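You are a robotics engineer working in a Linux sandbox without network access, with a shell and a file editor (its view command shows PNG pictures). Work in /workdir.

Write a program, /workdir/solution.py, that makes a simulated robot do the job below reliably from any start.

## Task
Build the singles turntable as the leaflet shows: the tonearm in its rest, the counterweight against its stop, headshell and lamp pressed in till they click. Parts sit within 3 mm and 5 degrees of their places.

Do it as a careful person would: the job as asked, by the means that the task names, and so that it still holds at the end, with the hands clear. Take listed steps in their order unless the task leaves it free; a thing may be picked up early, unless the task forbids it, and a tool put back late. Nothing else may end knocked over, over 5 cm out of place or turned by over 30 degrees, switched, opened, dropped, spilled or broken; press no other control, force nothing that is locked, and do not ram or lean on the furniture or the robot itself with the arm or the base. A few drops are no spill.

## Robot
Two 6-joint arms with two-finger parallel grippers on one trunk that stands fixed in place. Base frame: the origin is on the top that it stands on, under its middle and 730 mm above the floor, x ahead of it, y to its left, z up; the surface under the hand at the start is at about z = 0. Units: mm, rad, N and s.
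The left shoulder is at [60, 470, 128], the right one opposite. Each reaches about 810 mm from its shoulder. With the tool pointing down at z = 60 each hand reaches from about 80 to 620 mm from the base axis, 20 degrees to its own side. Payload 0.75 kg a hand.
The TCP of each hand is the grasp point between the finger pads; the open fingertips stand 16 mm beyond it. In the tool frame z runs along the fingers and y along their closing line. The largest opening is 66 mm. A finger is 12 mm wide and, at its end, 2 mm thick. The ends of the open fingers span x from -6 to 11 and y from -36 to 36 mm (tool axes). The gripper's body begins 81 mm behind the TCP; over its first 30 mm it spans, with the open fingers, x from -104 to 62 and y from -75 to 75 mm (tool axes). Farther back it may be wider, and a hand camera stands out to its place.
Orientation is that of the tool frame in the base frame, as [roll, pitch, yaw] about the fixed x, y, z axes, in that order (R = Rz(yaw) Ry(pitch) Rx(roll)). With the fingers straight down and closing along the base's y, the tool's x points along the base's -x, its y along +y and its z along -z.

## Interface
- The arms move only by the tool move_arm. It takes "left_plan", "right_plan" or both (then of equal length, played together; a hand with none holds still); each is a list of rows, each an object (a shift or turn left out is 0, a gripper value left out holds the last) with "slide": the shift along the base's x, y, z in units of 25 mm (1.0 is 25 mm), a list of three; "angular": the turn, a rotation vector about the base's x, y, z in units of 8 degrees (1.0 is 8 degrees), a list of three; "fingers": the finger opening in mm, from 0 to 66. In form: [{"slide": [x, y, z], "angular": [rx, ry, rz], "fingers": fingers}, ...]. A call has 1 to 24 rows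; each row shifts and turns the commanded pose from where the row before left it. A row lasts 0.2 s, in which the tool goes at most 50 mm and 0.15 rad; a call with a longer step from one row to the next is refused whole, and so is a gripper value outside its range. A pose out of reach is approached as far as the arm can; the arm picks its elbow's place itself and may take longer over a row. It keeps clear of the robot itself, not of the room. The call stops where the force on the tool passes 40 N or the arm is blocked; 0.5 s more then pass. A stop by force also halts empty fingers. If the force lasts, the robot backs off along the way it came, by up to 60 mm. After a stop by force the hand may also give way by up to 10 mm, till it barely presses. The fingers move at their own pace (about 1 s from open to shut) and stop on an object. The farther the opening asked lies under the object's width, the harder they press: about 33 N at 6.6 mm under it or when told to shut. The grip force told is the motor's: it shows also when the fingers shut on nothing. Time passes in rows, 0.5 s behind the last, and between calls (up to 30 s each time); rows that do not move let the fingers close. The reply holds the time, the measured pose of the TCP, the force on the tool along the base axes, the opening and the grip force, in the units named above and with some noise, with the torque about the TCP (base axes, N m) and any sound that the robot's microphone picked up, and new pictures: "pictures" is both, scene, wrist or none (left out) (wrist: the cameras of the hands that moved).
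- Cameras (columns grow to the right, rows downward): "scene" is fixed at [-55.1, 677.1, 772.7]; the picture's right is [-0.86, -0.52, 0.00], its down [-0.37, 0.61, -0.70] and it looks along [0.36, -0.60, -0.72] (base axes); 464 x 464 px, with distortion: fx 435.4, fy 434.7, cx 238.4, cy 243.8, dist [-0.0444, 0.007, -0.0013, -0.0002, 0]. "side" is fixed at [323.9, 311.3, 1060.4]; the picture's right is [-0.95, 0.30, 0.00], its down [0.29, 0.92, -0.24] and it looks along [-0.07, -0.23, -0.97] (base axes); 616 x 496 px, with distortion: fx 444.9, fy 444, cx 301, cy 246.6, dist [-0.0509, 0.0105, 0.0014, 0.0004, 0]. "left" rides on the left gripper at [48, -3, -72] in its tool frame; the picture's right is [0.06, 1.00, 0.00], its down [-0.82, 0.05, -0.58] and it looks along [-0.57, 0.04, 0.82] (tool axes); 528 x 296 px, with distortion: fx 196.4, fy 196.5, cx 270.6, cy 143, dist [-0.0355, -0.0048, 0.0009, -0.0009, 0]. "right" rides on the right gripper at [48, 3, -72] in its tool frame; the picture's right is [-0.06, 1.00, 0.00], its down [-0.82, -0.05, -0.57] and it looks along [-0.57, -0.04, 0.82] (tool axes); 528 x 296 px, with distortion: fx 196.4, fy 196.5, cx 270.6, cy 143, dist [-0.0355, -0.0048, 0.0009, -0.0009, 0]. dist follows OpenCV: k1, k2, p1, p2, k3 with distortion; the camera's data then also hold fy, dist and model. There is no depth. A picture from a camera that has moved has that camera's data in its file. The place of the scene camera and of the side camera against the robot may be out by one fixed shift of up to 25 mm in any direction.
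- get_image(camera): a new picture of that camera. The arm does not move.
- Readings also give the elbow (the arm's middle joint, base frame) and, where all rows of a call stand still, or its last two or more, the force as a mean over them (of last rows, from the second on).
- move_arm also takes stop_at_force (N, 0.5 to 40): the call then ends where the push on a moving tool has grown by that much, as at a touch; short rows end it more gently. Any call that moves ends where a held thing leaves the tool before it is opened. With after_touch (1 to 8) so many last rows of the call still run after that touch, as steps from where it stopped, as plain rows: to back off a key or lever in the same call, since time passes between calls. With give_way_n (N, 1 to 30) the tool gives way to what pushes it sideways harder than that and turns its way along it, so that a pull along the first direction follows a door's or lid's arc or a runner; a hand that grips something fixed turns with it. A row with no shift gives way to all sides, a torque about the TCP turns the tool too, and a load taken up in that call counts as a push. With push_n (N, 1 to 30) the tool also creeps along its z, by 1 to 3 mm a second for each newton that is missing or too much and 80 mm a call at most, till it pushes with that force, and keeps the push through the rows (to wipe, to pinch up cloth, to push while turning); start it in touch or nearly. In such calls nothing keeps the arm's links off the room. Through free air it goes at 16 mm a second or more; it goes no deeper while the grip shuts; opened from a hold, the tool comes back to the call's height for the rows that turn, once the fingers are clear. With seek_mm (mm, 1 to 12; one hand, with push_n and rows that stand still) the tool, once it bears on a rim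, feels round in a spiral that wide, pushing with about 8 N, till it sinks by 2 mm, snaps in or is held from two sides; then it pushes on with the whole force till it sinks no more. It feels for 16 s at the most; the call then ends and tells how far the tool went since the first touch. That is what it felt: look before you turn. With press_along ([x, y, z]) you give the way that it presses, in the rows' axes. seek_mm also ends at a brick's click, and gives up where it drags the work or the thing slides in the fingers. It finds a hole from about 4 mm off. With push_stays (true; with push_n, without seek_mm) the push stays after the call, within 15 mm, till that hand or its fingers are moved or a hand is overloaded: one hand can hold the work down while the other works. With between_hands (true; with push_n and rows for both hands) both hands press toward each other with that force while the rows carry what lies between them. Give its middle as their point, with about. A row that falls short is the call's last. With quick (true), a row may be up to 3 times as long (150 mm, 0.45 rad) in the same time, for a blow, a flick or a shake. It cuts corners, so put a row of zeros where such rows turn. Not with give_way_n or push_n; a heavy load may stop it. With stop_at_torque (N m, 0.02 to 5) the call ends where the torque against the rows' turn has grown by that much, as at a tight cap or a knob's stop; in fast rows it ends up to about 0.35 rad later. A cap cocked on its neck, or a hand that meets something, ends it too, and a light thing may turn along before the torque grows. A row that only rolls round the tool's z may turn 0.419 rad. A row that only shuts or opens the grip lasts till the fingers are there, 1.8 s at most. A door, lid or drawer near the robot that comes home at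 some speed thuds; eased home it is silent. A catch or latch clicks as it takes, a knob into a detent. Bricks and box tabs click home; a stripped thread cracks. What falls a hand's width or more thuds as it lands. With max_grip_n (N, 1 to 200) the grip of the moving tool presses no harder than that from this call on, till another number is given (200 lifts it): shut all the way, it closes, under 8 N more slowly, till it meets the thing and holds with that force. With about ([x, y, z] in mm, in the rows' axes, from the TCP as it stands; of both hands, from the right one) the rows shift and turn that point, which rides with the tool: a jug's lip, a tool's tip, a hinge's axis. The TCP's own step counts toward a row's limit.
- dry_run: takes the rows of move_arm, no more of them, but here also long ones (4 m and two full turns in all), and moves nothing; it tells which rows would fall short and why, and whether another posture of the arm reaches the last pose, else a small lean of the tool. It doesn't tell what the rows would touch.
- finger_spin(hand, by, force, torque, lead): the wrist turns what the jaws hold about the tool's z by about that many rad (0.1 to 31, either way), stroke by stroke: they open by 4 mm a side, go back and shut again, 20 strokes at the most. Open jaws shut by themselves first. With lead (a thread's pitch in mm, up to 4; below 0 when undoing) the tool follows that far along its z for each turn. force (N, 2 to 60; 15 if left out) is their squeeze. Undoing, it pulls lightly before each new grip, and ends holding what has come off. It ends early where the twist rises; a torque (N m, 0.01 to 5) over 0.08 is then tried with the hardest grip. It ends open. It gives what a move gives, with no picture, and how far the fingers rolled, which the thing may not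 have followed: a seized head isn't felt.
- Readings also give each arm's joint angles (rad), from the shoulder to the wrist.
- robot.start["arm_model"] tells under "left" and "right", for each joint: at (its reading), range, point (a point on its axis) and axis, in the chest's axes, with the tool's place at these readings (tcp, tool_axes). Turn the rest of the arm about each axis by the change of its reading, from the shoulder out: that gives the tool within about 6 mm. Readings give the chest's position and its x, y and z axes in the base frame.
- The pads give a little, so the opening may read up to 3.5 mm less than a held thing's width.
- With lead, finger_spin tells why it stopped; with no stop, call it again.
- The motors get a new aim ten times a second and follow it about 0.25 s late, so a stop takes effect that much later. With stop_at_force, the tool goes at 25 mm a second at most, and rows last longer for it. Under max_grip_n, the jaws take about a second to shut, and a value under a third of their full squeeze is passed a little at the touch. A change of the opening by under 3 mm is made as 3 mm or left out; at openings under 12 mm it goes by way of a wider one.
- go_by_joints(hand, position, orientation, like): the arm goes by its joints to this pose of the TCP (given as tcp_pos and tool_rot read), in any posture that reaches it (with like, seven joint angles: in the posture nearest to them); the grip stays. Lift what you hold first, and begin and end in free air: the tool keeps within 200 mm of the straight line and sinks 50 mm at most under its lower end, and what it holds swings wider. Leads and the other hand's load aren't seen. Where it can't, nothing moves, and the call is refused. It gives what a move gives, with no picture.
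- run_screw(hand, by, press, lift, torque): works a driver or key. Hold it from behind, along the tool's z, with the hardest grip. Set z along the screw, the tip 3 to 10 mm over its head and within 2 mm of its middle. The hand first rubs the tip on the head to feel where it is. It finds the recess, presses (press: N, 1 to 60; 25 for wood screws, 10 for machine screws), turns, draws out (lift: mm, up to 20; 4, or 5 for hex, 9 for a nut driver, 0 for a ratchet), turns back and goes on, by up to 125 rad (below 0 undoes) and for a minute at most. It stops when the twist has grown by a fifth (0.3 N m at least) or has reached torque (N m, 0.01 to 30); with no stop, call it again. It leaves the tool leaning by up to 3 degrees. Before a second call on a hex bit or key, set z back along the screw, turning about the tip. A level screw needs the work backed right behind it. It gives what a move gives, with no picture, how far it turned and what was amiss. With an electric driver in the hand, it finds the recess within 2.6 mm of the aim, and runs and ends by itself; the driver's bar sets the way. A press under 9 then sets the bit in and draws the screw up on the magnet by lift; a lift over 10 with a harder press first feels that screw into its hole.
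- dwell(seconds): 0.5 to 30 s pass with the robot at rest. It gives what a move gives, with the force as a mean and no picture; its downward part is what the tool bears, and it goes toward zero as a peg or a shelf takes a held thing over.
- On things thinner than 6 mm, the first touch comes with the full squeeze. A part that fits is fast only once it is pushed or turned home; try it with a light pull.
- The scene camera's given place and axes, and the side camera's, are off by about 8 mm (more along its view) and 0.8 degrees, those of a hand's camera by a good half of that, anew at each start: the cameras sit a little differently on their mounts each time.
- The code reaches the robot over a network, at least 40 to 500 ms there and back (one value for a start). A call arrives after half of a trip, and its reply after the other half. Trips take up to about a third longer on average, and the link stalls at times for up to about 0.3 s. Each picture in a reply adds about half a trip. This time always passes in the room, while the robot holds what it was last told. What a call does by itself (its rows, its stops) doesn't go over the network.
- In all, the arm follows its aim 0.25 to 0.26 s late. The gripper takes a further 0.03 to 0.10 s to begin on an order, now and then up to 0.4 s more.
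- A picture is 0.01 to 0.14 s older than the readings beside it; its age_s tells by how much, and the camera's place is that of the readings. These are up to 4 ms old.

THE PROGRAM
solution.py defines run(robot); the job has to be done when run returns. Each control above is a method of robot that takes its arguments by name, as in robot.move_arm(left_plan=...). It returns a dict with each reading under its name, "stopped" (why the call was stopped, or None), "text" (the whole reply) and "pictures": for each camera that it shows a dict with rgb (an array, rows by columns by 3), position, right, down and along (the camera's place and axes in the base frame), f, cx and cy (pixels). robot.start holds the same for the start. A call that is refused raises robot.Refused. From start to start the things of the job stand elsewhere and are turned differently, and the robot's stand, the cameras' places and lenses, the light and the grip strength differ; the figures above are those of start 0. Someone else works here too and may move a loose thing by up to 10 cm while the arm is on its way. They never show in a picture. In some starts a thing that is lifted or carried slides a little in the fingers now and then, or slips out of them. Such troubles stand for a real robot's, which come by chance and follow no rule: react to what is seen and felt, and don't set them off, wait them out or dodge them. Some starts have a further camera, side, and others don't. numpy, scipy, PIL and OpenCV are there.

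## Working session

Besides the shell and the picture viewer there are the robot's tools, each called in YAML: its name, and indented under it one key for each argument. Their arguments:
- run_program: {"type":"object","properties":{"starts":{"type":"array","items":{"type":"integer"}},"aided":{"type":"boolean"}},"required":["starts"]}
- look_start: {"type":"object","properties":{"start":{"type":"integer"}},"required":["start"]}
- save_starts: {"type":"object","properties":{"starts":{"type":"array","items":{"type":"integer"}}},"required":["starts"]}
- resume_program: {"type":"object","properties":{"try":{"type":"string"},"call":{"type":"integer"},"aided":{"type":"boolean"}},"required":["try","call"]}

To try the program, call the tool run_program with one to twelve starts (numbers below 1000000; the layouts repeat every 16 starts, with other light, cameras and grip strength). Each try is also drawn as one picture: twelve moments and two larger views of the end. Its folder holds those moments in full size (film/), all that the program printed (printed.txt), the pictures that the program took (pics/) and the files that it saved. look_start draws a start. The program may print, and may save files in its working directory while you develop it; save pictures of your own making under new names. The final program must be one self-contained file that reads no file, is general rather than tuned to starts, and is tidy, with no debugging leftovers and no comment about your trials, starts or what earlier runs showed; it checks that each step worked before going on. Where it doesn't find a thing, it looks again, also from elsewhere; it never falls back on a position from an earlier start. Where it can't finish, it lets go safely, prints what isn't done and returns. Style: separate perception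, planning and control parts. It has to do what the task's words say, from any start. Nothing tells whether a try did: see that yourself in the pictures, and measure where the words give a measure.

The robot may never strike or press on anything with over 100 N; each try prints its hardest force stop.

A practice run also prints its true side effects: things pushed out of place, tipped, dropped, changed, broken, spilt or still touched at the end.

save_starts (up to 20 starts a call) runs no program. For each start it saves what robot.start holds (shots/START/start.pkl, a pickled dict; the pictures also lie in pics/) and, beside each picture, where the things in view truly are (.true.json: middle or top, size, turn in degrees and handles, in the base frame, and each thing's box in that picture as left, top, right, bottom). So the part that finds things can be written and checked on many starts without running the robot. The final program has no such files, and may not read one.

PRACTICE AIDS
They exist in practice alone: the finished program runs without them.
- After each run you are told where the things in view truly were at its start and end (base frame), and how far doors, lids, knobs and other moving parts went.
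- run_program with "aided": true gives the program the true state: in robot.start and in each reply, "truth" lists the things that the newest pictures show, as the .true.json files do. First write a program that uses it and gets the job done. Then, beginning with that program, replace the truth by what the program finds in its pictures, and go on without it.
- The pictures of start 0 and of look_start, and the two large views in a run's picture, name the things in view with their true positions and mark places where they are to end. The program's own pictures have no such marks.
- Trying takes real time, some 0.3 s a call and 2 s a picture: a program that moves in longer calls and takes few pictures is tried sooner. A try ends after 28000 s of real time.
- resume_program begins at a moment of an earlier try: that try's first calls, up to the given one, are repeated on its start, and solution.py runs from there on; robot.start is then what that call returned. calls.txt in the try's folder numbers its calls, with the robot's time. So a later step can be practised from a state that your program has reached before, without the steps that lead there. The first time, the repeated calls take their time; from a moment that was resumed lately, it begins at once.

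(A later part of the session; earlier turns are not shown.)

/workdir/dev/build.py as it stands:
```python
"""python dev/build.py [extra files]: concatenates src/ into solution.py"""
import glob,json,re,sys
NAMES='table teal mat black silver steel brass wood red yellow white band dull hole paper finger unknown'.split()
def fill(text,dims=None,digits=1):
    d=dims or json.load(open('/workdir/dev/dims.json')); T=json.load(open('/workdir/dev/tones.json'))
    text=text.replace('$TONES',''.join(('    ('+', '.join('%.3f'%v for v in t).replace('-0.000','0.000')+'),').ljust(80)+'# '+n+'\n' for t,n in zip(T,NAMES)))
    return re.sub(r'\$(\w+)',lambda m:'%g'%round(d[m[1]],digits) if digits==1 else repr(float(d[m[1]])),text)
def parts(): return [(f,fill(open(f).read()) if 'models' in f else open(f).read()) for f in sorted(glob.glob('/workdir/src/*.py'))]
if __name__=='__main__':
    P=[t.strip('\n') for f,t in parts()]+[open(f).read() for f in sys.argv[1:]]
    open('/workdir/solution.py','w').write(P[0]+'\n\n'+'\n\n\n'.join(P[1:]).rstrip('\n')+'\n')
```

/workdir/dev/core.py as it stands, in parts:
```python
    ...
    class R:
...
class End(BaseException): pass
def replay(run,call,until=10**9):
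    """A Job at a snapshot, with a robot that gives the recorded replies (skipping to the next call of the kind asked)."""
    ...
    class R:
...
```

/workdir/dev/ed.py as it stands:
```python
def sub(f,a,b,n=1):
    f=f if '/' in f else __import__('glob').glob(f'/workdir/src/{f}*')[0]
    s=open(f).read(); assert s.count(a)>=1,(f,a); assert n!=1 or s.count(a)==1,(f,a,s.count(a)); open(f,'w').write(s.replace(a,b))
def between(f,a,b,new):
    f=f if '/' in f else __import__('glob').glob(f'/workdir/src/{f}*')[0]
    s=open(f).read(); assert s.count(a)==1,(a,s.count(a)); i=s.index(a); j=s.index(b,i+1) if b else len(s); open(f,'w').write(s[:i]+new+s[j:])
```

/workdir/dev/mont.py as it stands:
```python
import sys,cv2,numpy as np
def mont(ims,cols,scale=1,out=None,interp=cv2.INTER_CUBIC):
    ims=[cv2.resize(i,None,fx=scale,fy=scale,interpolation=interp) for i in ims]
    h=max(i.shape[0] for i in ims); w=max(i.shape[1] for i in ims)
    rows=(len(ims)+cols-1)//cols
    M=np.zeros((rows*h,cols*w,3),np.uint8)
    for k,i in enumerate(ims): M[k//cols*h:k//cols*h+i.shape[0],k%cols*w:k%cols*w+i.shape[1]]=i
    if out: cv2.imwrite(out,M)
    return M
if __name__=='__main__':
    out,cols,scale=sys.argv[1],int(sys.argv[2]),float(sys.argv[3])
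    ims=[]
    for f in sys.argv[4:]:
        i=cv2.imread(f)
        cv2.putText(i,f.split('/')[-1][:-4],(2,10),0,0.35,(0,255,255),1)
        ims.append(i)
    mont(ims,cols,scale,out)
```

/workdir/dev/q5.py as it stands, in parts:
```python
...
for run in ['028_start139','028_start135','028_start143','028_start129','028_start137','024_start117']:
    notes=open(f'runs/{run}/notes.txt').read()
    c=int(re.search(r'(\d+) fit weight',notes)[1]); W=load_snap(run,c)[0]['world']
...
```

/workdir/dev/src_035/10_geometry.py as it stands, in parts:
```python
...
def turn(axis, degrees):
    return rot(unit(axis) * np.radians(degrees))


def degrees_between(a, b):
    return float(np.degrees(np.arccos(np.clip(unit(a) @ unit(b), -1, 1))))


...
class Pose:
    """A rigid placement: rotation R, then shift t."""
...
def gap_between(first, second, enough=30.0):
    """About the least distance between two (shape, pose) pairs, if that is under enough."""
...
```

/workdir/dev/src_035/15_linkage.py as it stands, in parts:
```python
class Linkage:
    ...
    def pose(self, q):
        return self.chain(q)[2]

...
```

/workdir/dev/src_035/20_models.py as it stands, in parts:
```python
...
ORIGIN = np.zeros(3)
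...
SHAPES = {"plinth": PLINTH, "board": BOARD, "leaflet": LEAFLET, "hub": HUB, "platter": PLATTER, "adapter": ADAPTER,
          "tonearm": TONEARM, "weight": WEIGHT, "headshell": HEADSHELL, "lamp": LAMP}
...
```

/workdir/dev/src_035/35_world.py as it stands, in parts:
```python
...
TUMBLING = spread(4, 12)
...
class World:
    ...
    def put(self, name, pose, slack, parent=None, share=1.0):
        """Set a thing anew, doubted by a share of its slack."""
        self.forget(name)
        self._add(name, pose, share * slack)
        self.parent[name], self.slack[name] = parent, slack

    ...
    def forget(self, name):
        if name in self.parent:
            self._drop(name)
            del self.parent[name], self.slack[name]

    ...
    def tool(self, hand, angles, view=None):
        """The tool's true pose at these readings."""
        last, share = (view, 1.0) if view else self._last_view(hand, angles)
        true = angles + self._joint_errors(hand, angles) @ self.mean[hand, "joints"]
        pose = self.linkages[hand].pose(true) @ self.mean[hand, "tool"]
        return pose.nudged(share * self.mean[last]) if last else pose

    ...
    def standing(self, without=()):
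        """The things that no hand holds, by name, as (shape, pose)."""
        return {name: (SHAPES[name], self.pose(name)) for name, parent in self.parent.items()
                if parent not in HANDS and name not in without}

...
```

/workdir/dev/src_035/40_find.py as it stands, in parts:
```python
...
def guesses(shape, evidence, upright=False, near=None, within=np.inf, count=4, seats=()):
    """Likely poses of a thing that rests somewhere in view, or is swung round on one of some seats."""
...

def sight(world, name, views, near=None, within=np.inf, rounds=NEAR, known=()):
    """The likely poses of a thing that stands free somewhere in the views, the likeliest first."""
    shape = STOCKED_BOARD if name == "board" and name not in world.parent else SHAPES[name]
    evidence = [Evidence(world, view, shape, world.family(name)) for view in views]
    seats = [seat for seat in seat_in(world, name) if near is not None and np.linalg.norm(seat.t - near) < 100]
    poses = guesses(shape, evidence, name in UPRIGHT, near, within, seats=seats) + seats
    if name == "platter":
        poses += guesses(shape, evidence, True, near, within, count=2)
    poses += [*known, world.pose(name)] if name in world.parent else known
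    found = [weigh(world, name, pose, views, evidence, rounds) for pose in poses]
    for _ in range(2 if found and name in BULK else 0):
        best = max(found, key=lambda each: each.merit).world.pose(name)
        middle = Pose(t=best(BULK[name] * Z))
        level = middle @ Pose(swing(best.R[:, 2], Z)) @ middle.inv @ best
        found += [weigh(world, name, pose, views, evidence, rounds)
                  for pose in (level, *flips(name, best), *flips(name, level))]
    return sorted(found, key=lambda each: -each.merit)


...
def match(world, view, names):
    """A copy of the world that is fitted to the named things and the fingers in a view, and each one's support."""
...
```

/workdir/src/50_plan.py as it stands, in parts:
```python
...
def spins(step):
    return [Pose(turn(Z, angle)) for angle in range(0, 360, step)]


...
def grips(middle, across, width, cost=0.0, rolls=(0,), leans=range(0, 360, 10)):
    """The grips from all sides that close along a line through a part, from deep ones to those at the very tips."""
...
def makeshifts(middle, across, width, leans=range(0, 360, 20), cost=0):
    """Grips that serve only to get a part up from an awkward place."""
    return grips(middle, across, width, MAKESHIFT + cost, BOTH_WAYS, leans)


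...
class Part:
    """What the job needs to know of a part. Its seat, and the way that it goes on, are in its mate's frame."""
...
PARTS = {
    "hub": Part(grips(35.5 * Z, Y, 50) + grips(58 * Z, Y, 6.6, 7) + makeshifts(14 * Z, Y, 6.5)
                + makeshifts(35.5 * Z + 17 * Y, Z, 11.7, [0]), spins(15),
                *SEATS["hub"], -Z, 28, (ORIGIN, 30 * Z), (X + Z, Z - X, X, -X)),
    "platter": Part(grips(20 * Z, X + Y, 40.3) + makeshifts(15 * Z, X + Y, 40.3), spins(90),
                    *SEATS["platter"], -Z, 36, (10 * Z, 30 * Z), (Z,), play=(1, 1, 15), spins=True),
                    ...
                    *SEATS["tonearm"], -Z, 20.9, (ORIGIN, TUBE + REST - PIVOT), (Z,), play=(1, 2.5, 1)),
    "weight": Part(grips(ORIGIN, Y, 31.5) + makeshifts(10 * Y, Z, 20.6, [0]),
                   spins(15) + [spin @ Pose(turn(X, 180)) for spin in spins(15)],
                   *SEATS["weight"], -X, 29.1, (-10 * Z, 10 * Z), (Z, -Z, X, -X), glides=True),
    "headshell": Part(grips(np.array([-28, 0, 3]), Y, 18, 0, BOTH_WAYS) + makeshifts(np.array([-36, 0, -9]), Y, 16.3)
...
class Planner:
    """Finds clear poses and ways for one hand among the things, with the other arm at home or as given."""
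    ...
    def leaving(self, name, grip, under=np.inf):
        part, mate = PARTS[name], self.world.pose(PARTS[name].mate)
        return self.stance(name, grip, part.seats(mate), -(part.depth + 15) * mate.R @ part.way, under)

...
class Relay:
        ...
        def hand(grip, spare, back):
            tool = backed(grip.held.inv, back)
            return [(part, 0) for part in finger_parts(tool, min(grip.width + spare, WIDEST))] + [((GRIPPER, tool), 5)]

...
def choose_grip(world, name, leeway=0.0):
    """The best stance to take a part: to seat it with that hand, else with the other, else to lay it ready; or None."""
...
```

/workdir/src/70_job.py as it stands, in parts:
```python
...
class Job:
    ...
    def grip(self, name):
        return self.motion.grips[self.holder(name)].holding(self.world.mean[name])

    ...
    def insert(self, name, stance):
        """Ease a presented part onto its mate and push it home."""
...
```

```bash
cd /workdir && cat dev/w8.py dev/core.py dev/hooks.py; sed -n 80,140p dev/trace.py; grep -n "BULK" src/*.py; grep -n "fit weight" -A22 runs/035_start192/notes.txt | cut -c1-200
```

```text
# dev/w8.py run snap name calls.. : replay present+insert from a snapshot and show fits
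import sys; sys.path.insert(0,'/workdir/dev')
from core import *
run,snap,name=sys.argv[1],int(sys.argv[2]),sys.argv[3]; calls=list(map(int,sys.argv[4:]))
J,extra=replay(run,snap,max(calls)); ims=[]
look=Scout.look
def g(s,hand,without=()):
    r=look(s,hand,without); v=s.world.views[-1]
    print(J.R.i,hand,r[name],J.misfit(name),s.world.mean[name].t,s.world.mean[name].R[:,2]*57.3)
    if J.R.i in calls:
        C=s.world.camera(v); c=v.picture.project(C.inv(s.world.pose(name,v)(SHAPES[name].centre)))
        ims.append(draw(v.picture,[],C,4,(*c,110,110),str(J.R.i)) if 0 else cv2.resize(cv2.getRectSubPix(v.picture.smooth[:,:,::-1].astype(np.uint8),(110,110),tuple(map(float,c))),None,fx=4,fy=4,interpolation=cv2.INTER_CUBIC))
        ims.extend(show(s.world,[v],None,scale=4,name=name,size=(110,110)))
    return r
Scout.look=g
try: J.present(*extra[1]); (J.glide if PARTS[name].glides else J.insert)(*extra[1])
except (End,Unable) as e: print(repr(e))
mont(ims[::2]+ims[1::2],len(ims)//2,1,'pics/m.png')
import pickle,glob,sys,os,json,time
sys.path.insert(0,'/workdir/dev')
import build
from mont import mont
for _f,_t in build.parts(): exec(compile(_t,_f,'exec'))
np.set_printoptions(precision=2,suppress=True,linewidth=200)
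def toolpose(r,h): return Pose(Rotation.from_euler('xyz',r[h+'_tool_rot']).as_matrix(),r[h+'_tcp_pos'])
TRUE={'spoked platter':'platter','spindle hub':'hub','tonearm':'tonearm','centre adapter':'adapter','counterweight':'weight','headshell':'headshell','stylus lamp':'lamp','turntable plinth':'plinth','parts board':'board','turntable leaflet':'leaflet'}
def truth(start):
    out={}
    for f in glob.glob(f'/workdir/shots/{start%16}/pics/*.true.json'):
        for t in json.load(open(f))['things']: out[TRUE[t['name']]]=t
    return out
def draw(pic,things,cam,scale=2,crop=None,label=''):
    e=Edges(pic,things,cam,range(len(things)),3,2.5)
    im=cv2.resize(pic.smooth[:,:,::-1].astype(np.uint8),None,fx=scale,fy=scale,interpolation=cv2.INTER_CUBIC)
    for i,u in enumerate(e.pixel):
        cv2.circle(im,tuple(np.round((u+.5)*scale-.5).astype(int)),1 if scale>1.9 else 0,(255,0,255) if e.sides[i,0]!=e.sides[i,1] else (255,120,0),-1)
    if crop is not None:
        x,y,w,h=crop; x=int(np.clip(x-w/2,0,pic.size[0]-w)*scale); y=int(np.clip(y-h/2,0,pic.size[1]-h)*scale); im=im[y:y+int(h*scale),x:x+int(w*scale)].copy()
    cv2.putText(im,label,(2,12),0,0.45,(0,255,255))
    return im
def load_views(run,start):
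    st=pickle.load(open(f'shots/{start%16}/start.pkl','rb')); L=pickle.load(open(f'runs/{run}/log.pkl','rb'))
    K={h:Linkage(st['arm_model'][h],Pose(np.array(st['chest axes']).T,st['chest position'])) for h in HANDS}
    V=[]; M={h:[] for h in HANDS}
    for tag,r in L:
        for h in HANDS:
            if h in r['pictures']:
                pic=Picture(r['pictures'][h]); M[h].append(toolpose(r,h).inv@pic.told)
                v=View(h,pic,{g:Posture(K[g].solve(toolpose(r,g),K[g].angles(r[g+'_joint angles'])),r[g+'_finger_gap']) for g in HANDS}); v.tag=tag; V.append(v)
    return World(K,{h:(M[h][0] if M[h] else Pose()) for h in HANDS}),V
def show(W,views,out='pics/m.png',cols=3,scale=1,name=None,size=(130,110)):
    ims=[]
    for v in views:
        C=W.camera(v); crop=None if name is None else (*v.picture.project(C.inv(W.pose(name,v)(SHAPES[name].centre))),*size)
        ims.append(draw(v.picture,list(W.scene(v).values()),C,scale,crop,getattr(v,'tag','')[:22]))
    return mont(ims,cols,1,out) if out else ims
def load_rec(run):
    log,notes=pickle.load(open(f'runs/{run}/rec.pkl','rb')); return log,notes
def rec_views(run):
    log,_=load_rec(run); st=log[0][2]
    class R:
        start=st; Refused=ValueError
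        def go_by_joints(**k): raise ValueError
    A=Arms(R); M={h:A.told[h].inv@Picture(st['pictures'][h]).told for h in HANDS}; V=[]
    for i,(n,k,r) in enumerate(log[1:],1):
        if isinstance(r,tuple): continue
        if 'left_tcp_pos' in r: A._read(r)
        for h in HANDS:
            if h in r.get('pictures',{}): v=View(h,Picture(r['pictures'][h]),A.postures); v.tag=str(i); v.call=i; V.append(v)
    return World(A.linkages,M),V
def load_snap(run,call):
    class U(pickle.Unpickler):
        def persistent_load(s,n): return globals().get(n)
    S=U(open(f'runs/{run}/snap{call}.pkl','rb')).load(); vars(S[0]['world']).setdefault('shunned',{h:[] for h in HANDS}); return S
class End(BaseException): pass
def replay(run,call,until=10**9):
    """A Job at a snapshot, with a robot that gives the recorded replies (skipping to the next call of the kind asked)."""
    S,extra=load_snap(run,call); log,_=load_rec(run)
    class R:
        Refused=ValueError; i=call
        def __getattr__(s,n):
            def g(**k):
                if n=='get_image':
                    j=next(j for j in range(R.i+1,len(log)) if log[j][0]==n)
                    for m in range(R.i+1,j):
                        if isinstance(log[m][2],dict): J.arms._read(log[m][2])
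                    R.i=j
                elif log[R.i+1][0]!='get_image': R.i+=1
                else: return J.arms.reply
                if R.i>until: raise End
                return log[R.i][2]
            return g
    J=Job.__new__(Job); vars(J).update(S); J.arms.robot=R(); J.R=R; J.log=log
    return J,extra
def views_at(J,calls):
    """Recorded views at some calls."""
    V=[]
    for c in calls:
        J.arms._read(next(J.log[m][2] for m in range(c-1,0,-1) if J.log[m][0]!='get_image' and isinstance(J.log[m][2],dict)))
        (h,p),=J.log[c][2]['pictures'].items(); v=View(h,Picture(p),J.arms.postures); v.tag=str(c); V.append(v)
    return V
def _mis(a,r): return _short(JOB.misfit(a[1])) if a[1] in JOB.world.parent else ''
def _arm(a,r):
    h=a[1]; W=JOB.world; n=W.children(h)
    return f'{a[3]}N '+(_mis((0,n[0]),0) if n else str(JOB.motion.tool(h)(FINGERTIP)))+f' gap {a[0].gap(h)}'
def _push(a,r):
    h=a[1]; W=JOB.world; L=a[0].linkages[h]; d=L.pose(a[2]).step_to(L.pose(a[0].angles(h))); n=W.children(h)
    return f'{np.linalg.norm(a[3]):.0f}N off {d[:3]} {np.degrees(d[3:])} F{a[0].reply[h+"_ft_force"]} '+(_mis((0,n[0]),0) if n else '')
_survey=Scout.survey; Scout.survey=lambda s: None if s.world.parent else _survey(s)
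_trace(Scout,'survey',True); _trace(Job,'fit',True); _trace(Scout,'locate',True,lambda a,r:_where(a[1])); _trace(Scout,'look_across',True,lambda a,r:_where(a[1]))
for _n in ('take','hand_over','put_down','poke'): _trace(Job,_n,True,lambda a,r:_where(a[1]))
_trace(Job,'grasp',True,lambda a,r:f'gap {JOB.arms.gap(a[2].hand)}'); _trace(Job,'make_ready')
for _n in ('present','insert','glide','release'): _trace(Job,_n,True,_mis)
_trace(Job,'withdraw',False,_mis)
_trace(Job,'sits',False,lambda a,r:_mis(a,r)+' '+_where(a[1]))
for _n in ('press',): _trace(Arms,_n,False,_arm)
_trace(Motion,'advance',False,lambda a,r:_mis((0,JOB.world.children(a[1])[0]),0)+f' F{a[0].arms.reply[a[1]+"_ft_force"]}')
_trace(Arms,'push',False,_push)
_trace(Scout,'look',False,_held); _trace(Motion,'home_in',False,lambda a,r:'%.2f'%np.linalg.norm(a[0].tool(a[1])(a[4])-a[2](a[4]),axis=1).max()); _trace(globals(),'sight'); _trace(globals(),'choose_grip'); _trace(globals(),'track')
for _n in ('fit','present'): _snapping(Job,_n)
_trace(Job,'review',True,lambda a,r:str(a[1] in JOB.seated))
    def persistent_load(s,n): return globals()[n]
def snap(extra=None):
    if REC.robot is None: return
    with open(f'snap{len(REC.log)-1}.pkl','wb') as f: _P(f).dump((vars(JOB),extra))
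def _snapping(owner,name):
    f=getattr(owner,name)
    def g(*a,**k): snap((name,a[1:])); return f(*a,**k)
    setattr(owner,name,g)
exec(open('/workdir/dev/hooks.py').read())
_run=run
def run(robot,old=None,cfg=None):
    global REC
    cfg=cfg or (_json.load(open('/workdir/dev/cfg.json')) if robot else {})
    REC=Rec(robot,old); init=Job.__init__
    def grab(s,r):
        global JOB; JOB=s
        if cfg.get('fresh'):
            now=REC.start; REC.start=_pickle.load(open(f"/workdir/runs/{cfg['fresh']}/rec.pkl",'rb'))[0][0][2]; REC.log[0]=('start',{},REC.start)
            relax=Arms.relax; Arms.relax=lambda *a:None; init(s,r); Arms.relax=relax; s.arms._read(now)
            for h in HANDS: s.arms.relax(h)
            return
        if not cfg.get('resume'): return init(s,r)
        state,extra=_U(open(f"/workdir/runs/{cfg['resume']}/snap{cfg['call']}.pkl",'rb')).load(); vars(s).update(state); s.seated=set(s.seated); vars(s.world).setdefault('shunned',{h:[] for h in HANDS}); s.clicked=set(state.get('clicked',state.get('pressed')))
        REC.log+=[('skipped',{},{})]*cfg['call']
        if cfg.get('exec'): exec(open('/workdir/dev/'+cfg['exec']).read(),globals()); experiment(s,*extra[1])
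    Job.__init__=grab
    try: _run(REC)
    except Done as e: print(e)
    except Exception: REC.note(_tb.format_exc()[-900:]); print(_tb.format_exc().strip().split('\n')[-1])
    Job.__init__=init
    if robot: REC.note('END',f'{_time.time()-REC.t0:.0f}s'); REC.save()
src/20_models.py:136:BULK = {"hub": 35.5, "adapter": 5.0, "tonearm": TUBE[2], "lamp": 28.0}
src/40_find.py:237:    middle = Pose(t=BULK.get(name, 0) * Z)
src/40_find.py:238:    return [pose @ middle @ Pose(turn(X, 180)) @ middle.inv] if name in BULK and SHAPES[name].is_round else []
src/40_find.py:251:    for _ in range(2 if found and name in BULK else 0):
src/40_find.py:253:        middle = Pose(t=best(BULK[name] * Z))
src/40_find.py:263:    return name in BULK and any(each.merit > found[0].merit - 10 and each.world.pose(name).R[:, 2] @ axis < 0
169: 176 fit weight (752s)
170- 176  locate weight (752s)
171- 179   =look right boar78/80  
172- 181   =look right boar80/91 head71/41 lamp69/65  
173- 181   =sight weight [m181 s0.78/125 o2.2] [m172 s0.79/93 o2.2] [m172 s0.79/92 o2.2]  
174- 181  =locate weight  weight at [ 419.8 -226.7   32.5] tilt 87.8 true-est [-6.8 -2.3 -0.5] tilt 90 yaw -78.0 
175- 181  =sits weight False aside 238.3 short -13.3 tilt 12.1 weight at [ 419.8 -226.7   32.5] tilt 87.8 true-est [-6.8 -2.3 -0.5] tilt 90 yaw -78.0 
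176- 181  take weight (760s)
177- 181   =choose_grip weight <right w31.5 d8 lean10 op50 c0.5>  
178- 181   grasp weight (762s)
179- 184    =look right boar78/85 weig82/53  
180- 186    =look right boar78/111 weig77/81  
181- 187    =home_in right  0.28 
182- 188   =grasp weight [1.6 0.  6.9] gap 31.4 
183- 190   =look right boar77/86 weig74/107 | held [1.7 0.1 6.9] ax [56.7  0.2  7.9] gap 31.4 | weight at [ 418.9 -225.2   74.9] tilt 87.5 true-est [-6.9 -2.8 -0.9] tilt 89 yaw -78.0 
184- 190  =take weight  weight at [ 418.9 -225.2   74.9] tilt 87.5 true-est [-6.9 -2.8 -0.9] tilt 89 yaw -78.0 
185- 190  =make_ready weight <right w31.5 d8 lean17 op50 c1.6>  
186- 190  present weight (772s)
187- 193   =track leaflet [597.2 167.2   0.3]  
188- 193   =look right boar66/9 leaf75/34 plin76/104 plat73/12 tone77/113 weig73/108 | held [1.7 0.  7.7] ax [56.6 -0.2  8.9] gap 31.4 | weight at [476.7   3.5 102.5] tilt 90.8 true-est [-5.7 -4.5 -1.
189- 195   =look right boar65/10 leaf76/31 plin78/107 tone79/123 weig70/102 | held [1.5 0.1 7.9] ax [56.6 -0.3  8.8] gap 31.4 | weight at [467.7  -0.3  95.6] tilt 90.3 true-est [-4.7 -4.7 -0.6] tilt 9
190- 200   =home_in right  0.95 9s
191- 200  =present weight  aside 0.8 short 30.6 tilt 0.2 
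```

```bash
cd /workdir && export OMP_NUM_THREADS=1 OPENBLAS_NUM_THREADS=1 && python - <<'E'
import sys; sys.path.insert(0,'dev')
from ed import *
sub('50','''    "weight": Part(grips(ORIGIN, Y, 31.5) + makeshifts(10 * Y, Z, 20.6, [0]),
                   spins(15) + [spin @ Pose(turn(X, 180)) for spin in spins(15)],
''','''    "weight": Part(grips(ORIGIN, Y, 31.5) + makeshifts(10 * Y, Z, 20.6, [0]), spins(15),
''')
sub('40','''def sight(world, name, views,''','''def same_way_round(world, pose):
    """The weight's ends look alike: take it to point as it last did, or else about as it will on its seat."""
    wanted = world.pose("weight").R[:, 2] if "weight" in world.parent else world.pose("plinth").R @ (X + 0.3 * Z)
    return pose if pose.R[:, 2] @ wanted > 0 else pose @ Pose(turn(X, 180))


def sight(world, name, views,''')
sub('40','''        poses += guesses(shape, evidence, True, near, within, count=2)
''','''        poses += guesses(shape, evidence, True, near, within, count=2)
    elif name == "weight":
        poses = [same_way_round(world, pose) for pose in poses]
''')
E
cat > dev/wf.py <<'E'
# planner's choice for the weight with and without turning it round
import sys; sys.path.insert(0,'/workdir/dev')
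from core import *
import re
P=PARTS['weight']; plain=P.alike; both=plain+[s@Pose(turn(X,180)) for s in plain]
def d(s): return f"{s.hand[0]} d{s.grip.spot[2]:g} lean{degrees_between(s.tool.R[:,2],-Z):.0f} z{s.tool.R[:,2]} x{s.tool.R[:2,0]} op{s.opening:.0f} c{s.cost:.1f}" if s else None
for run in sorted(glob.glob('runs/03[45]_*')):
    run=run[5:]
    if int(run[-3:])<180: continue
    c=int(next(l for l in open(f'runs/{run}/notes.txt') if re.match(r'\s*\d+ fit weight',l)).split()[0])
    J,_=replay(run,c); W=J.world
    out=[]
    for alike in (both,plain):
        P.alike=alike; t=time.time()
        s=choose_grip(W,'weight'); l=s and Planner(W,s.hand).leaving('weight',s.grip,35)
        out.append(f'   {d(s)} -> {d(l)} {time.time()-t:.0f}s')
    print(run,W.pose('plinth').t.round(),W.pose('weight').t.round(),W.pose('weight').R[:,2]); print(out[0]) if out[0][:-3]!=out[1][:-3] else 0; print(out[1])
E
python dev/wf.py
```

```text
034_start180 [277.  46.  -0.] [ 404. -311.   32.] [ 0.99 -0.15 -0.02]
   r d8 lean0 z[-0.  0. -1.] x[-0.99  0.15] op50 c0.0 -> r d8 lean0 z[-0. -0. -1.] x[-1.    0.01] op50 c0.4 0s
034_start181 [321. 102.  -0.] [ 462. -235.   32.] [ 0.98  0.18 -0.  ]
   r d8 lean0 z[-0. -0. -1.] x[-0.98 -0.18] op50 c0.0 -> r d8 lean15 z[ 0.    0.26 -0.97] x[ 1.   -0.01] op50 c2.0 1s
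   r d8 lean10 z[ 0.17  0.03 -0.98] x[-0.97 -0.17] op50 c0.6 -> r d8 lean18 z[ 0.18  0.25 -0.95] x[-0.98  0.05] op50 c1.2 1s
034_start182 [271.  51.  -0.] [ 246. -260.   31.] [ 0.99 -0.1  -0.01]
   r d8 lean0 z[-0.  0. -1.] x[-0.99  0.1 ] op50 c0.4 -> r d8 lean0 z[-0.  0. -1.] x[-1.   -0.01] op50 c0.4 0s
034_start183 [279.  53.  -0.] [ 344. -267.   33.] [0.97 0.24 0.  ]
   r d8 lean0 z[ 0.  0. -1.] x[-0.97 -0.24] op50 c0.0 -> r d8 lean15 z[-0.    0.26 -0.97] x[-1.   -0.01] op50 c0.5 0s
035_start184 [325.  47.  -0.] [ 462. -273.   31.] [ 1.   -0.04 -0.01]
   r d8 lean0 z[ 0. -0. -1.] x[-1.    0.04] op50 c0.2 -> r d8 lean15 z[ 0.    0.26 -0.97] x[-1.    0.02] op50 c0.7 0s
035_start185 [268.   2.  -0.] [ 345. -332.   32.] [ 0.96 -0.27  0.01]
   r d8 lean0 z[ 0. -0. -1.] x[-0.96  0.27] op50 c0.0 -> r d8 lean0 z[-0. -0. -1.] x[-1.   -0.01] op50 c0.0 0s
035_start186 [229.  97.  -0.] [ 324. -249.   32.] [ 1. -0. -0.]
   r d8 lean0 z[-0.  0. -1.] x[-1.  0.] op50 c0.1 -> r d8 lean15 z[-0.    0.26 -0.97] x[-1. -0.] op50 c0.6 0s
035_start187 [225.   0.  -0.] [ 326. -317.   32.] [ 0.99  0.14 -0.02]
   r d8 lean0 z[-0. -0. -1.] x[-0.99 -0.14] op50 c0.1 -> r d8 lean0 z[-0.  0. -1.] x[-1. -0.] op50 c0.1 0s
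035_start188 [320. 102.  -0.] [ 430. -188.   32.] [ 1.    0.08 -0.01]
   r d8 lean10 z[ 0.17  0.01 -0.98] x[-0.98 -0.08] op50 c0.6 -> r d8 lean18 z[ 0.17  0.26 -0.95] x[-0.99  0.04] op50 c1.2 1s
035_start189 [326. -97.  -0.] [ 397. -409.   32.] [ 1.    0.01 -0.02]
   r d8 lean0 z[-0. -0. -1.] x[-1.   -0.01] op50 c0.1 -> r d8 lean0 z[-0. -0. -1.] x[-1. -0.] op50 c0.0 0s
035_start190 [325. 103.  -0.] [ 456. -190.   32.] [ 0.94  0.33 -0.01]
   r d8 lean10 z[ 0.16  0.06 -0.98] x[-0.93 -0.33] op50 c0.5 -> r d8 lean18 z[ 0.17  0.26 -0.95] x[-0.99  0.04] op50 c1.3 1s
035_start191 [276.  -2.  -0.] [ 403. -340.   32.] [ 0.97  0.23 -0.  ]
   r d8 lean0 z[-0. -0. -1.] x[-0.97 -0.23] op50 c0.0 -> r d8 lean0 z[-0. -0. -1.] x[-1.   -0.01] op50 c0.0 0s
035_start192 [328. 103.  -0.] [ 420. -227.   32.] [ 0.98  0.22 -0.01]
   r d8 lean10 z[-0.17 -0.04 -0.98] x[-0.96 -0.21] op50 c0.5 -> r d8 lean18 z[ 0.17  0.26 -0.95] x[ 0.99 -0.03] op50 c1.5 2s
   r d8 lean10 z[ 0.17  0.04 -0.98] x[-0.96 -0.21] op50 c0.5 -> r d8 lean18 z[ 0.17  0.26 -0.95] x[-0.99  0.03] op50 c1.4 1s
035_start193 [222. 101.  -0.] [ 295. -210.   31.] [ 1.    0.02 -0.02]
   r d8 lean0 z[-0. -0. -1.] x[-1.   -0.02] op50 c0.2 -> r d8 lean15 z[-0.    0.26 -0.97] x[-1.   -0.01] op50 c0.6 0s
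035_start194 [273. -47.  -0.] [ 370. -389.   32.] [ 0.99  0.11 -0.02]
   r d8 lean0 z[-0. -0. -1.] x[-0.99 -0.11] op50 c0.0 -> r d8 lean0 z[-0. -0. -1.] x[-1.   -0.01] op50 c0.0 0s
035_start195 [325.  98.  -0.] [ 384. -236.   32.] [ 1.    0.08 -0.02]
   r d8 lean0 z[-0. -0. -1.] x[-1.   -0.08] op50 c0.1 -> r d8 lean30 z[-0.    0.5  -0.87] x[-1. -0.] op50 c2.2 1s
```

```bash
cd /workdir && export OMP_NUM_THREADS=1 OPENBLAS_NUM_THREADS=1 && cat > dev/wg.py <<'E'
# a dropped weight: plans with and without turning it round
import sys; sys.path.insert(0,'/workdir/dev')
from core import *
import re
P=PARTS['weight']; plain=P.alike; both=plain+[s@Pose(turn(X,180)) for s in plain]
def d(s): return f"{s.hand[0]} w{s.grip.width:g} lean{degrees_between(s.tool.R[:,2],-Z):.0f} c{s.cost+s.grip.cost:.1f}" if s else None
rng=np.random.default_rng(int(sys.argv[1]))
for run in ['035_start195','035_start187','035_start189','035_start193']:
    c=int(next(l for l in open(f'runs/{run}/notes.txt') if re.match(r'\s*\d+ fit weight',l)).split()[0])
    J,_=replay(run,c); W=J.world
    for k in range(5):
        while True:
            stand=k>=3
            R=turn(Z,rng.uniform(0,360))@(turn(X,180*rng.integers(2)) if stand else turn(Y,90))
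            pose=Pose(R,(rng.uniform(150,480),rng.uniform(-480,100),10.3 if stand else 15.8))
            if min(gap_between((SHAPES['weight'],pose),o) for n,o in W.standing(['weight']).items())>10: break
        W.forget('weight'); pose=same_way_round(W,pose); W.put('weight',pose,TUMBLING)
        out=[]
        for alike in (both,plain):
            P.alike=alike; t=time.time()
            s=choose_grip(W,'weight'); l=s and Planner(W,s.hand).leaving('weight',s.grip,35)
            out.append(f'{d(s)} -> {d(l)} {time.time()-t:.0f}s')
        print(run[-3:],pose.t.round(),pose.R[:,2],'|',out[0],'|',out[1],flush=True)
E
python dev/wg.py 1 > /tmp/a.txt & python dev/wg.py 2 > /tmp/b.txt; wait; cat /tmp/a.txt /tmp/b.txt
```

```text
Still running in the background as job /tmp/bash_jobs.1000/de5d74aa2d3b (pid 31780).
```

```bash
cat /tmp/a.txt /tmp/b.txt; ps aux | grep wg.py | head
```

```text
195 [ 464. -396.   16.] [ 1.    0.07 -0.  ] | r w31.5 lean10 c0.7 -> r w31.5 lean18 c1.2 1s | r w31.5 lean10 c0.7 -> r w31.5 lean18 c1.2 0s
195 [420. -84.  16.] [0.6 0.8 0. ] | r w31.5 lean20 c1.8 -> r w31.5 lean25 c1.8 2s | r w31.5 lean20 c1.8 -> r w31.5 lean25 c1.8 1s
195 [177.  16.  16.] [0.36 0.93 0.  ] | r w31.5 lean18 c3.6 -> r w31.5 lean18 c2.5 4s | r w31.5 lean18 c3.6 -> r w31.5 lean18 c2.5 2s
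195 [ 468. -393.   10.] [0. 0. 1.] | r w31.5 lean0 c1.2 -> None 35s | r w31.5 lean0 c1.7 -> None 16s
195 [ 378. -376.   10.] [-0. -0.  1.] | r w31.5 lean0 c1.2 -> None 40s | r w31.5 lean0 c1.7 -> None 18s
187 [ 389. -101.   16.] [ 0.73 -0.68 -0.  ] | r w31.5 lean20 c1.5 -> r w31.5 lean20 c1.4 2s | r w31.5 lean20 c1.5 -> r w31.5 lean20 c1.6 1s
187 [ 436. -113.   16.] [ 0.91 -0.42 -0.  ] | r w31.5 lean0 c0.4 -> r w31.5 lean0 c0.1 0s | r w31.5 lean0 c0.4 -> r w31.5 lean0 c0.3 0s
187 [ 479. -339.   16.] [0.33 0.94 0.  ] | r w31.5 lean15 c1.8 -> r w31.5 lean0 c1.3 1s | r w31.5 lean15 c1.8 -> r w31.5 lean0 c1.3 1s
187 [406. -21.  10.] [0. 0. 1.] | l w31.5 lean10 c2.7 -> None 45s | l w31.5 lean10 c2.7 -> None 22s
187 [ 194. -186.   10.] [-0.  0.  1.] | r w31.5 lean10 c1.4 -> None 64s | r w31.5 lean0 c2.0 -> None 25s
189 [199.  80.  16.] [ 0.99  0.16 -0.  ] | l w31.5 lean15 c4.5 -> None 45s | l w31.5 lean15 c4.5 -> None 17s
189 [ 472. -117.   16.] [ 0.77 -0.64 -0.  ] | r w20.6 lean0 c12.6 -> None 57s | r w20.6 lean0 c12.6 -> None 56s
189 [ 156. -194.   16.] [ 1.    0.02 -0.  ] | r w31.5 lean0 c0.4 -> r w31.5 lean0 c0.0 0s | r w31.5 lean0 c0.5 -> r w31.5 lean0 c0.4 0s
189 [ 159. -221.   10.] [-0. -0.  1.] | r w31.5 lean0 c1.2 -> None 70s | r w31.5 lean0 c1.2 -> None 27s
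195 [ 168. -321.   16.] [0.38 0.92 0.  ] | r w31.5 lean18 c2.3 -> r w31.5 lean18 c2.6 2s | r w31.5 lean15 c1.8 -> r w31.5 lean30 c3.4 1s
195 [ 336. -393.   16.] [ 0.55  0.84 -0.  ] | r w31.5 lean10 c0.6 -> r w31.5 lean18 c1.7 1s | r w31.5 lean10 c0.7 -> r w31.5 lean18 c1.6 0s
195 [469. -84.  16.] [ 0.67  0.74 -0.  ] | r w31.5 lean18 c2.6 -> r w31.5 lean18 c2.5 2s | r w31.5 lean18 c2.6 -> r w31.5 lean18 c2.5 1s
195 [ 379. -418.   10.] [0. 0. 1.] | r w31.5 lean0 c1.2 -> None 35s | r w31.5 lean0 c1.7 -> None 16s
195 [ 183. -458.   10.] [0. 0. 1.] | None -> None 20s | None -> None 10s
187 [ 403. -244.   16.] [ 0.84  0.55 -0.  ] | r w31.5 lean10 c0.7 -> r w31.5 lean10 c0.3 1s | r w31.5 lean10 c0.7 -> r w31.5 lean10 c0.3 0s
187 [ 398. -147.   16.] [ 0.92 -0.38  0.  ] | r w31.5 lean0 c0.7 -> r w31.5 lean0 c0.5 0s | r w31.5 lean0 c0.7 -> r w31.5 lean0 c0.7 0s
187 [ 377. -158.   16.] [0.15 0.99 0.  ] | r w31.5 lean15 c1.8 -> r w31.5 lean0 c1.3 1s | r w31.5 lean15 c1.8 -> r w31.5 lean0 c1.3 1s
187 [ 248. -474.   10.] [0. 0. 1.] | r w31.5 lean0 c1.2 -> None 47s | r w31.5 lean0 c1.7 -> None 21s
187 [ 404. -443.   10.] [ 0. -0.  1.] | r w31.5 lean0 c1.2 -> None 64s | r w31.5 lean0 c1.7 -> None 28s
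189 [ 472. -124.   16.] [0.95 0.33 0.  ] | r w31.5 lean0 c1.0 -> r w31.5 lean0 c0.4 1s | r w31.5 lean0 c1.0 -> r w31.5 lean0 c0.4 0s
189 [ 472. -129.   16.] [ 0.83 -0.56 -0.  ] | r w20.6 lean0 c13.6 -> None 44s | r w20.6 lean0 c14.0 -> None 18s
189 [165.  32.  16.] [ 0.98 -0.2   0.  ] | r w31.5 lean0 c0.3 -> r w31.5 lean0 c0.0 0s | r w31.5 lean0 c0.3 -> r w31.5 lean0 c0.0 0s
189 [164. -74.  10.] [ 0. -0.  1.] | l w31.5 lean0 c2.0 -> None 51s | l w31.5 lean0 c2.0 -> None 26s
189 [347.  94.  10.] [-0.  0.  1.] | l w31.5 lean0 c1.2 -> None 36s | l w31.5 lean0 c1.2 -> None 17s
193 [ 476. -338.   16.] [ 0.97 -0.23  0.  ] | r w31.5 lean0 c0.2 -> r w31.5 lean15 c0.6 0s | r w31.5 lean0 c0.2 -> r w31.5 lean15 c0.6 0s
193 [ 294. -346.   16.] [ 0.81  0.58 -0.  ] | r w31.5 lean0 c0.9 -> r w31.5 lean15 c1.0 1s | r w31.5 lean0 c0.9 -> r w31.5 lean15 c1.0 0s
193 [ 200. -454.   16.] [0.85 0.53 0.  ] | r w31.5 lean18 c5.8 -> r w31.5 lean10 c2.8 5s | r w31.5 lean18 c5.8 -> r w31.5 lean18 c3.0 3s
193 [368.  61.  10.] [ 0. -0.  1.] | l w31.5 lean10 c1.8 -> None 31s | l w31.5 lean10 c1.8 -> None 17s
193 [ 363. -353.   10.] [0. 0. 1.] | r w31.5 lean0 c1.2 -> None 46s | r w31.5 lean0 c1.7 -> None 21s
agent    31802  0.0  0.0   4320  2628 ?        S    11:03   0:00 grep wg.py
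```

```bash
cd /workdir && pkill -f dev/wg.py; export OMP_NUM_THREADS=1 OPENBLAS_NUM_THREADS=1; python dev/build.py && python dev/lint.py | grep -v "unused local"; python dev/build.py dev/trace.py
```

```text
longest line 128
```

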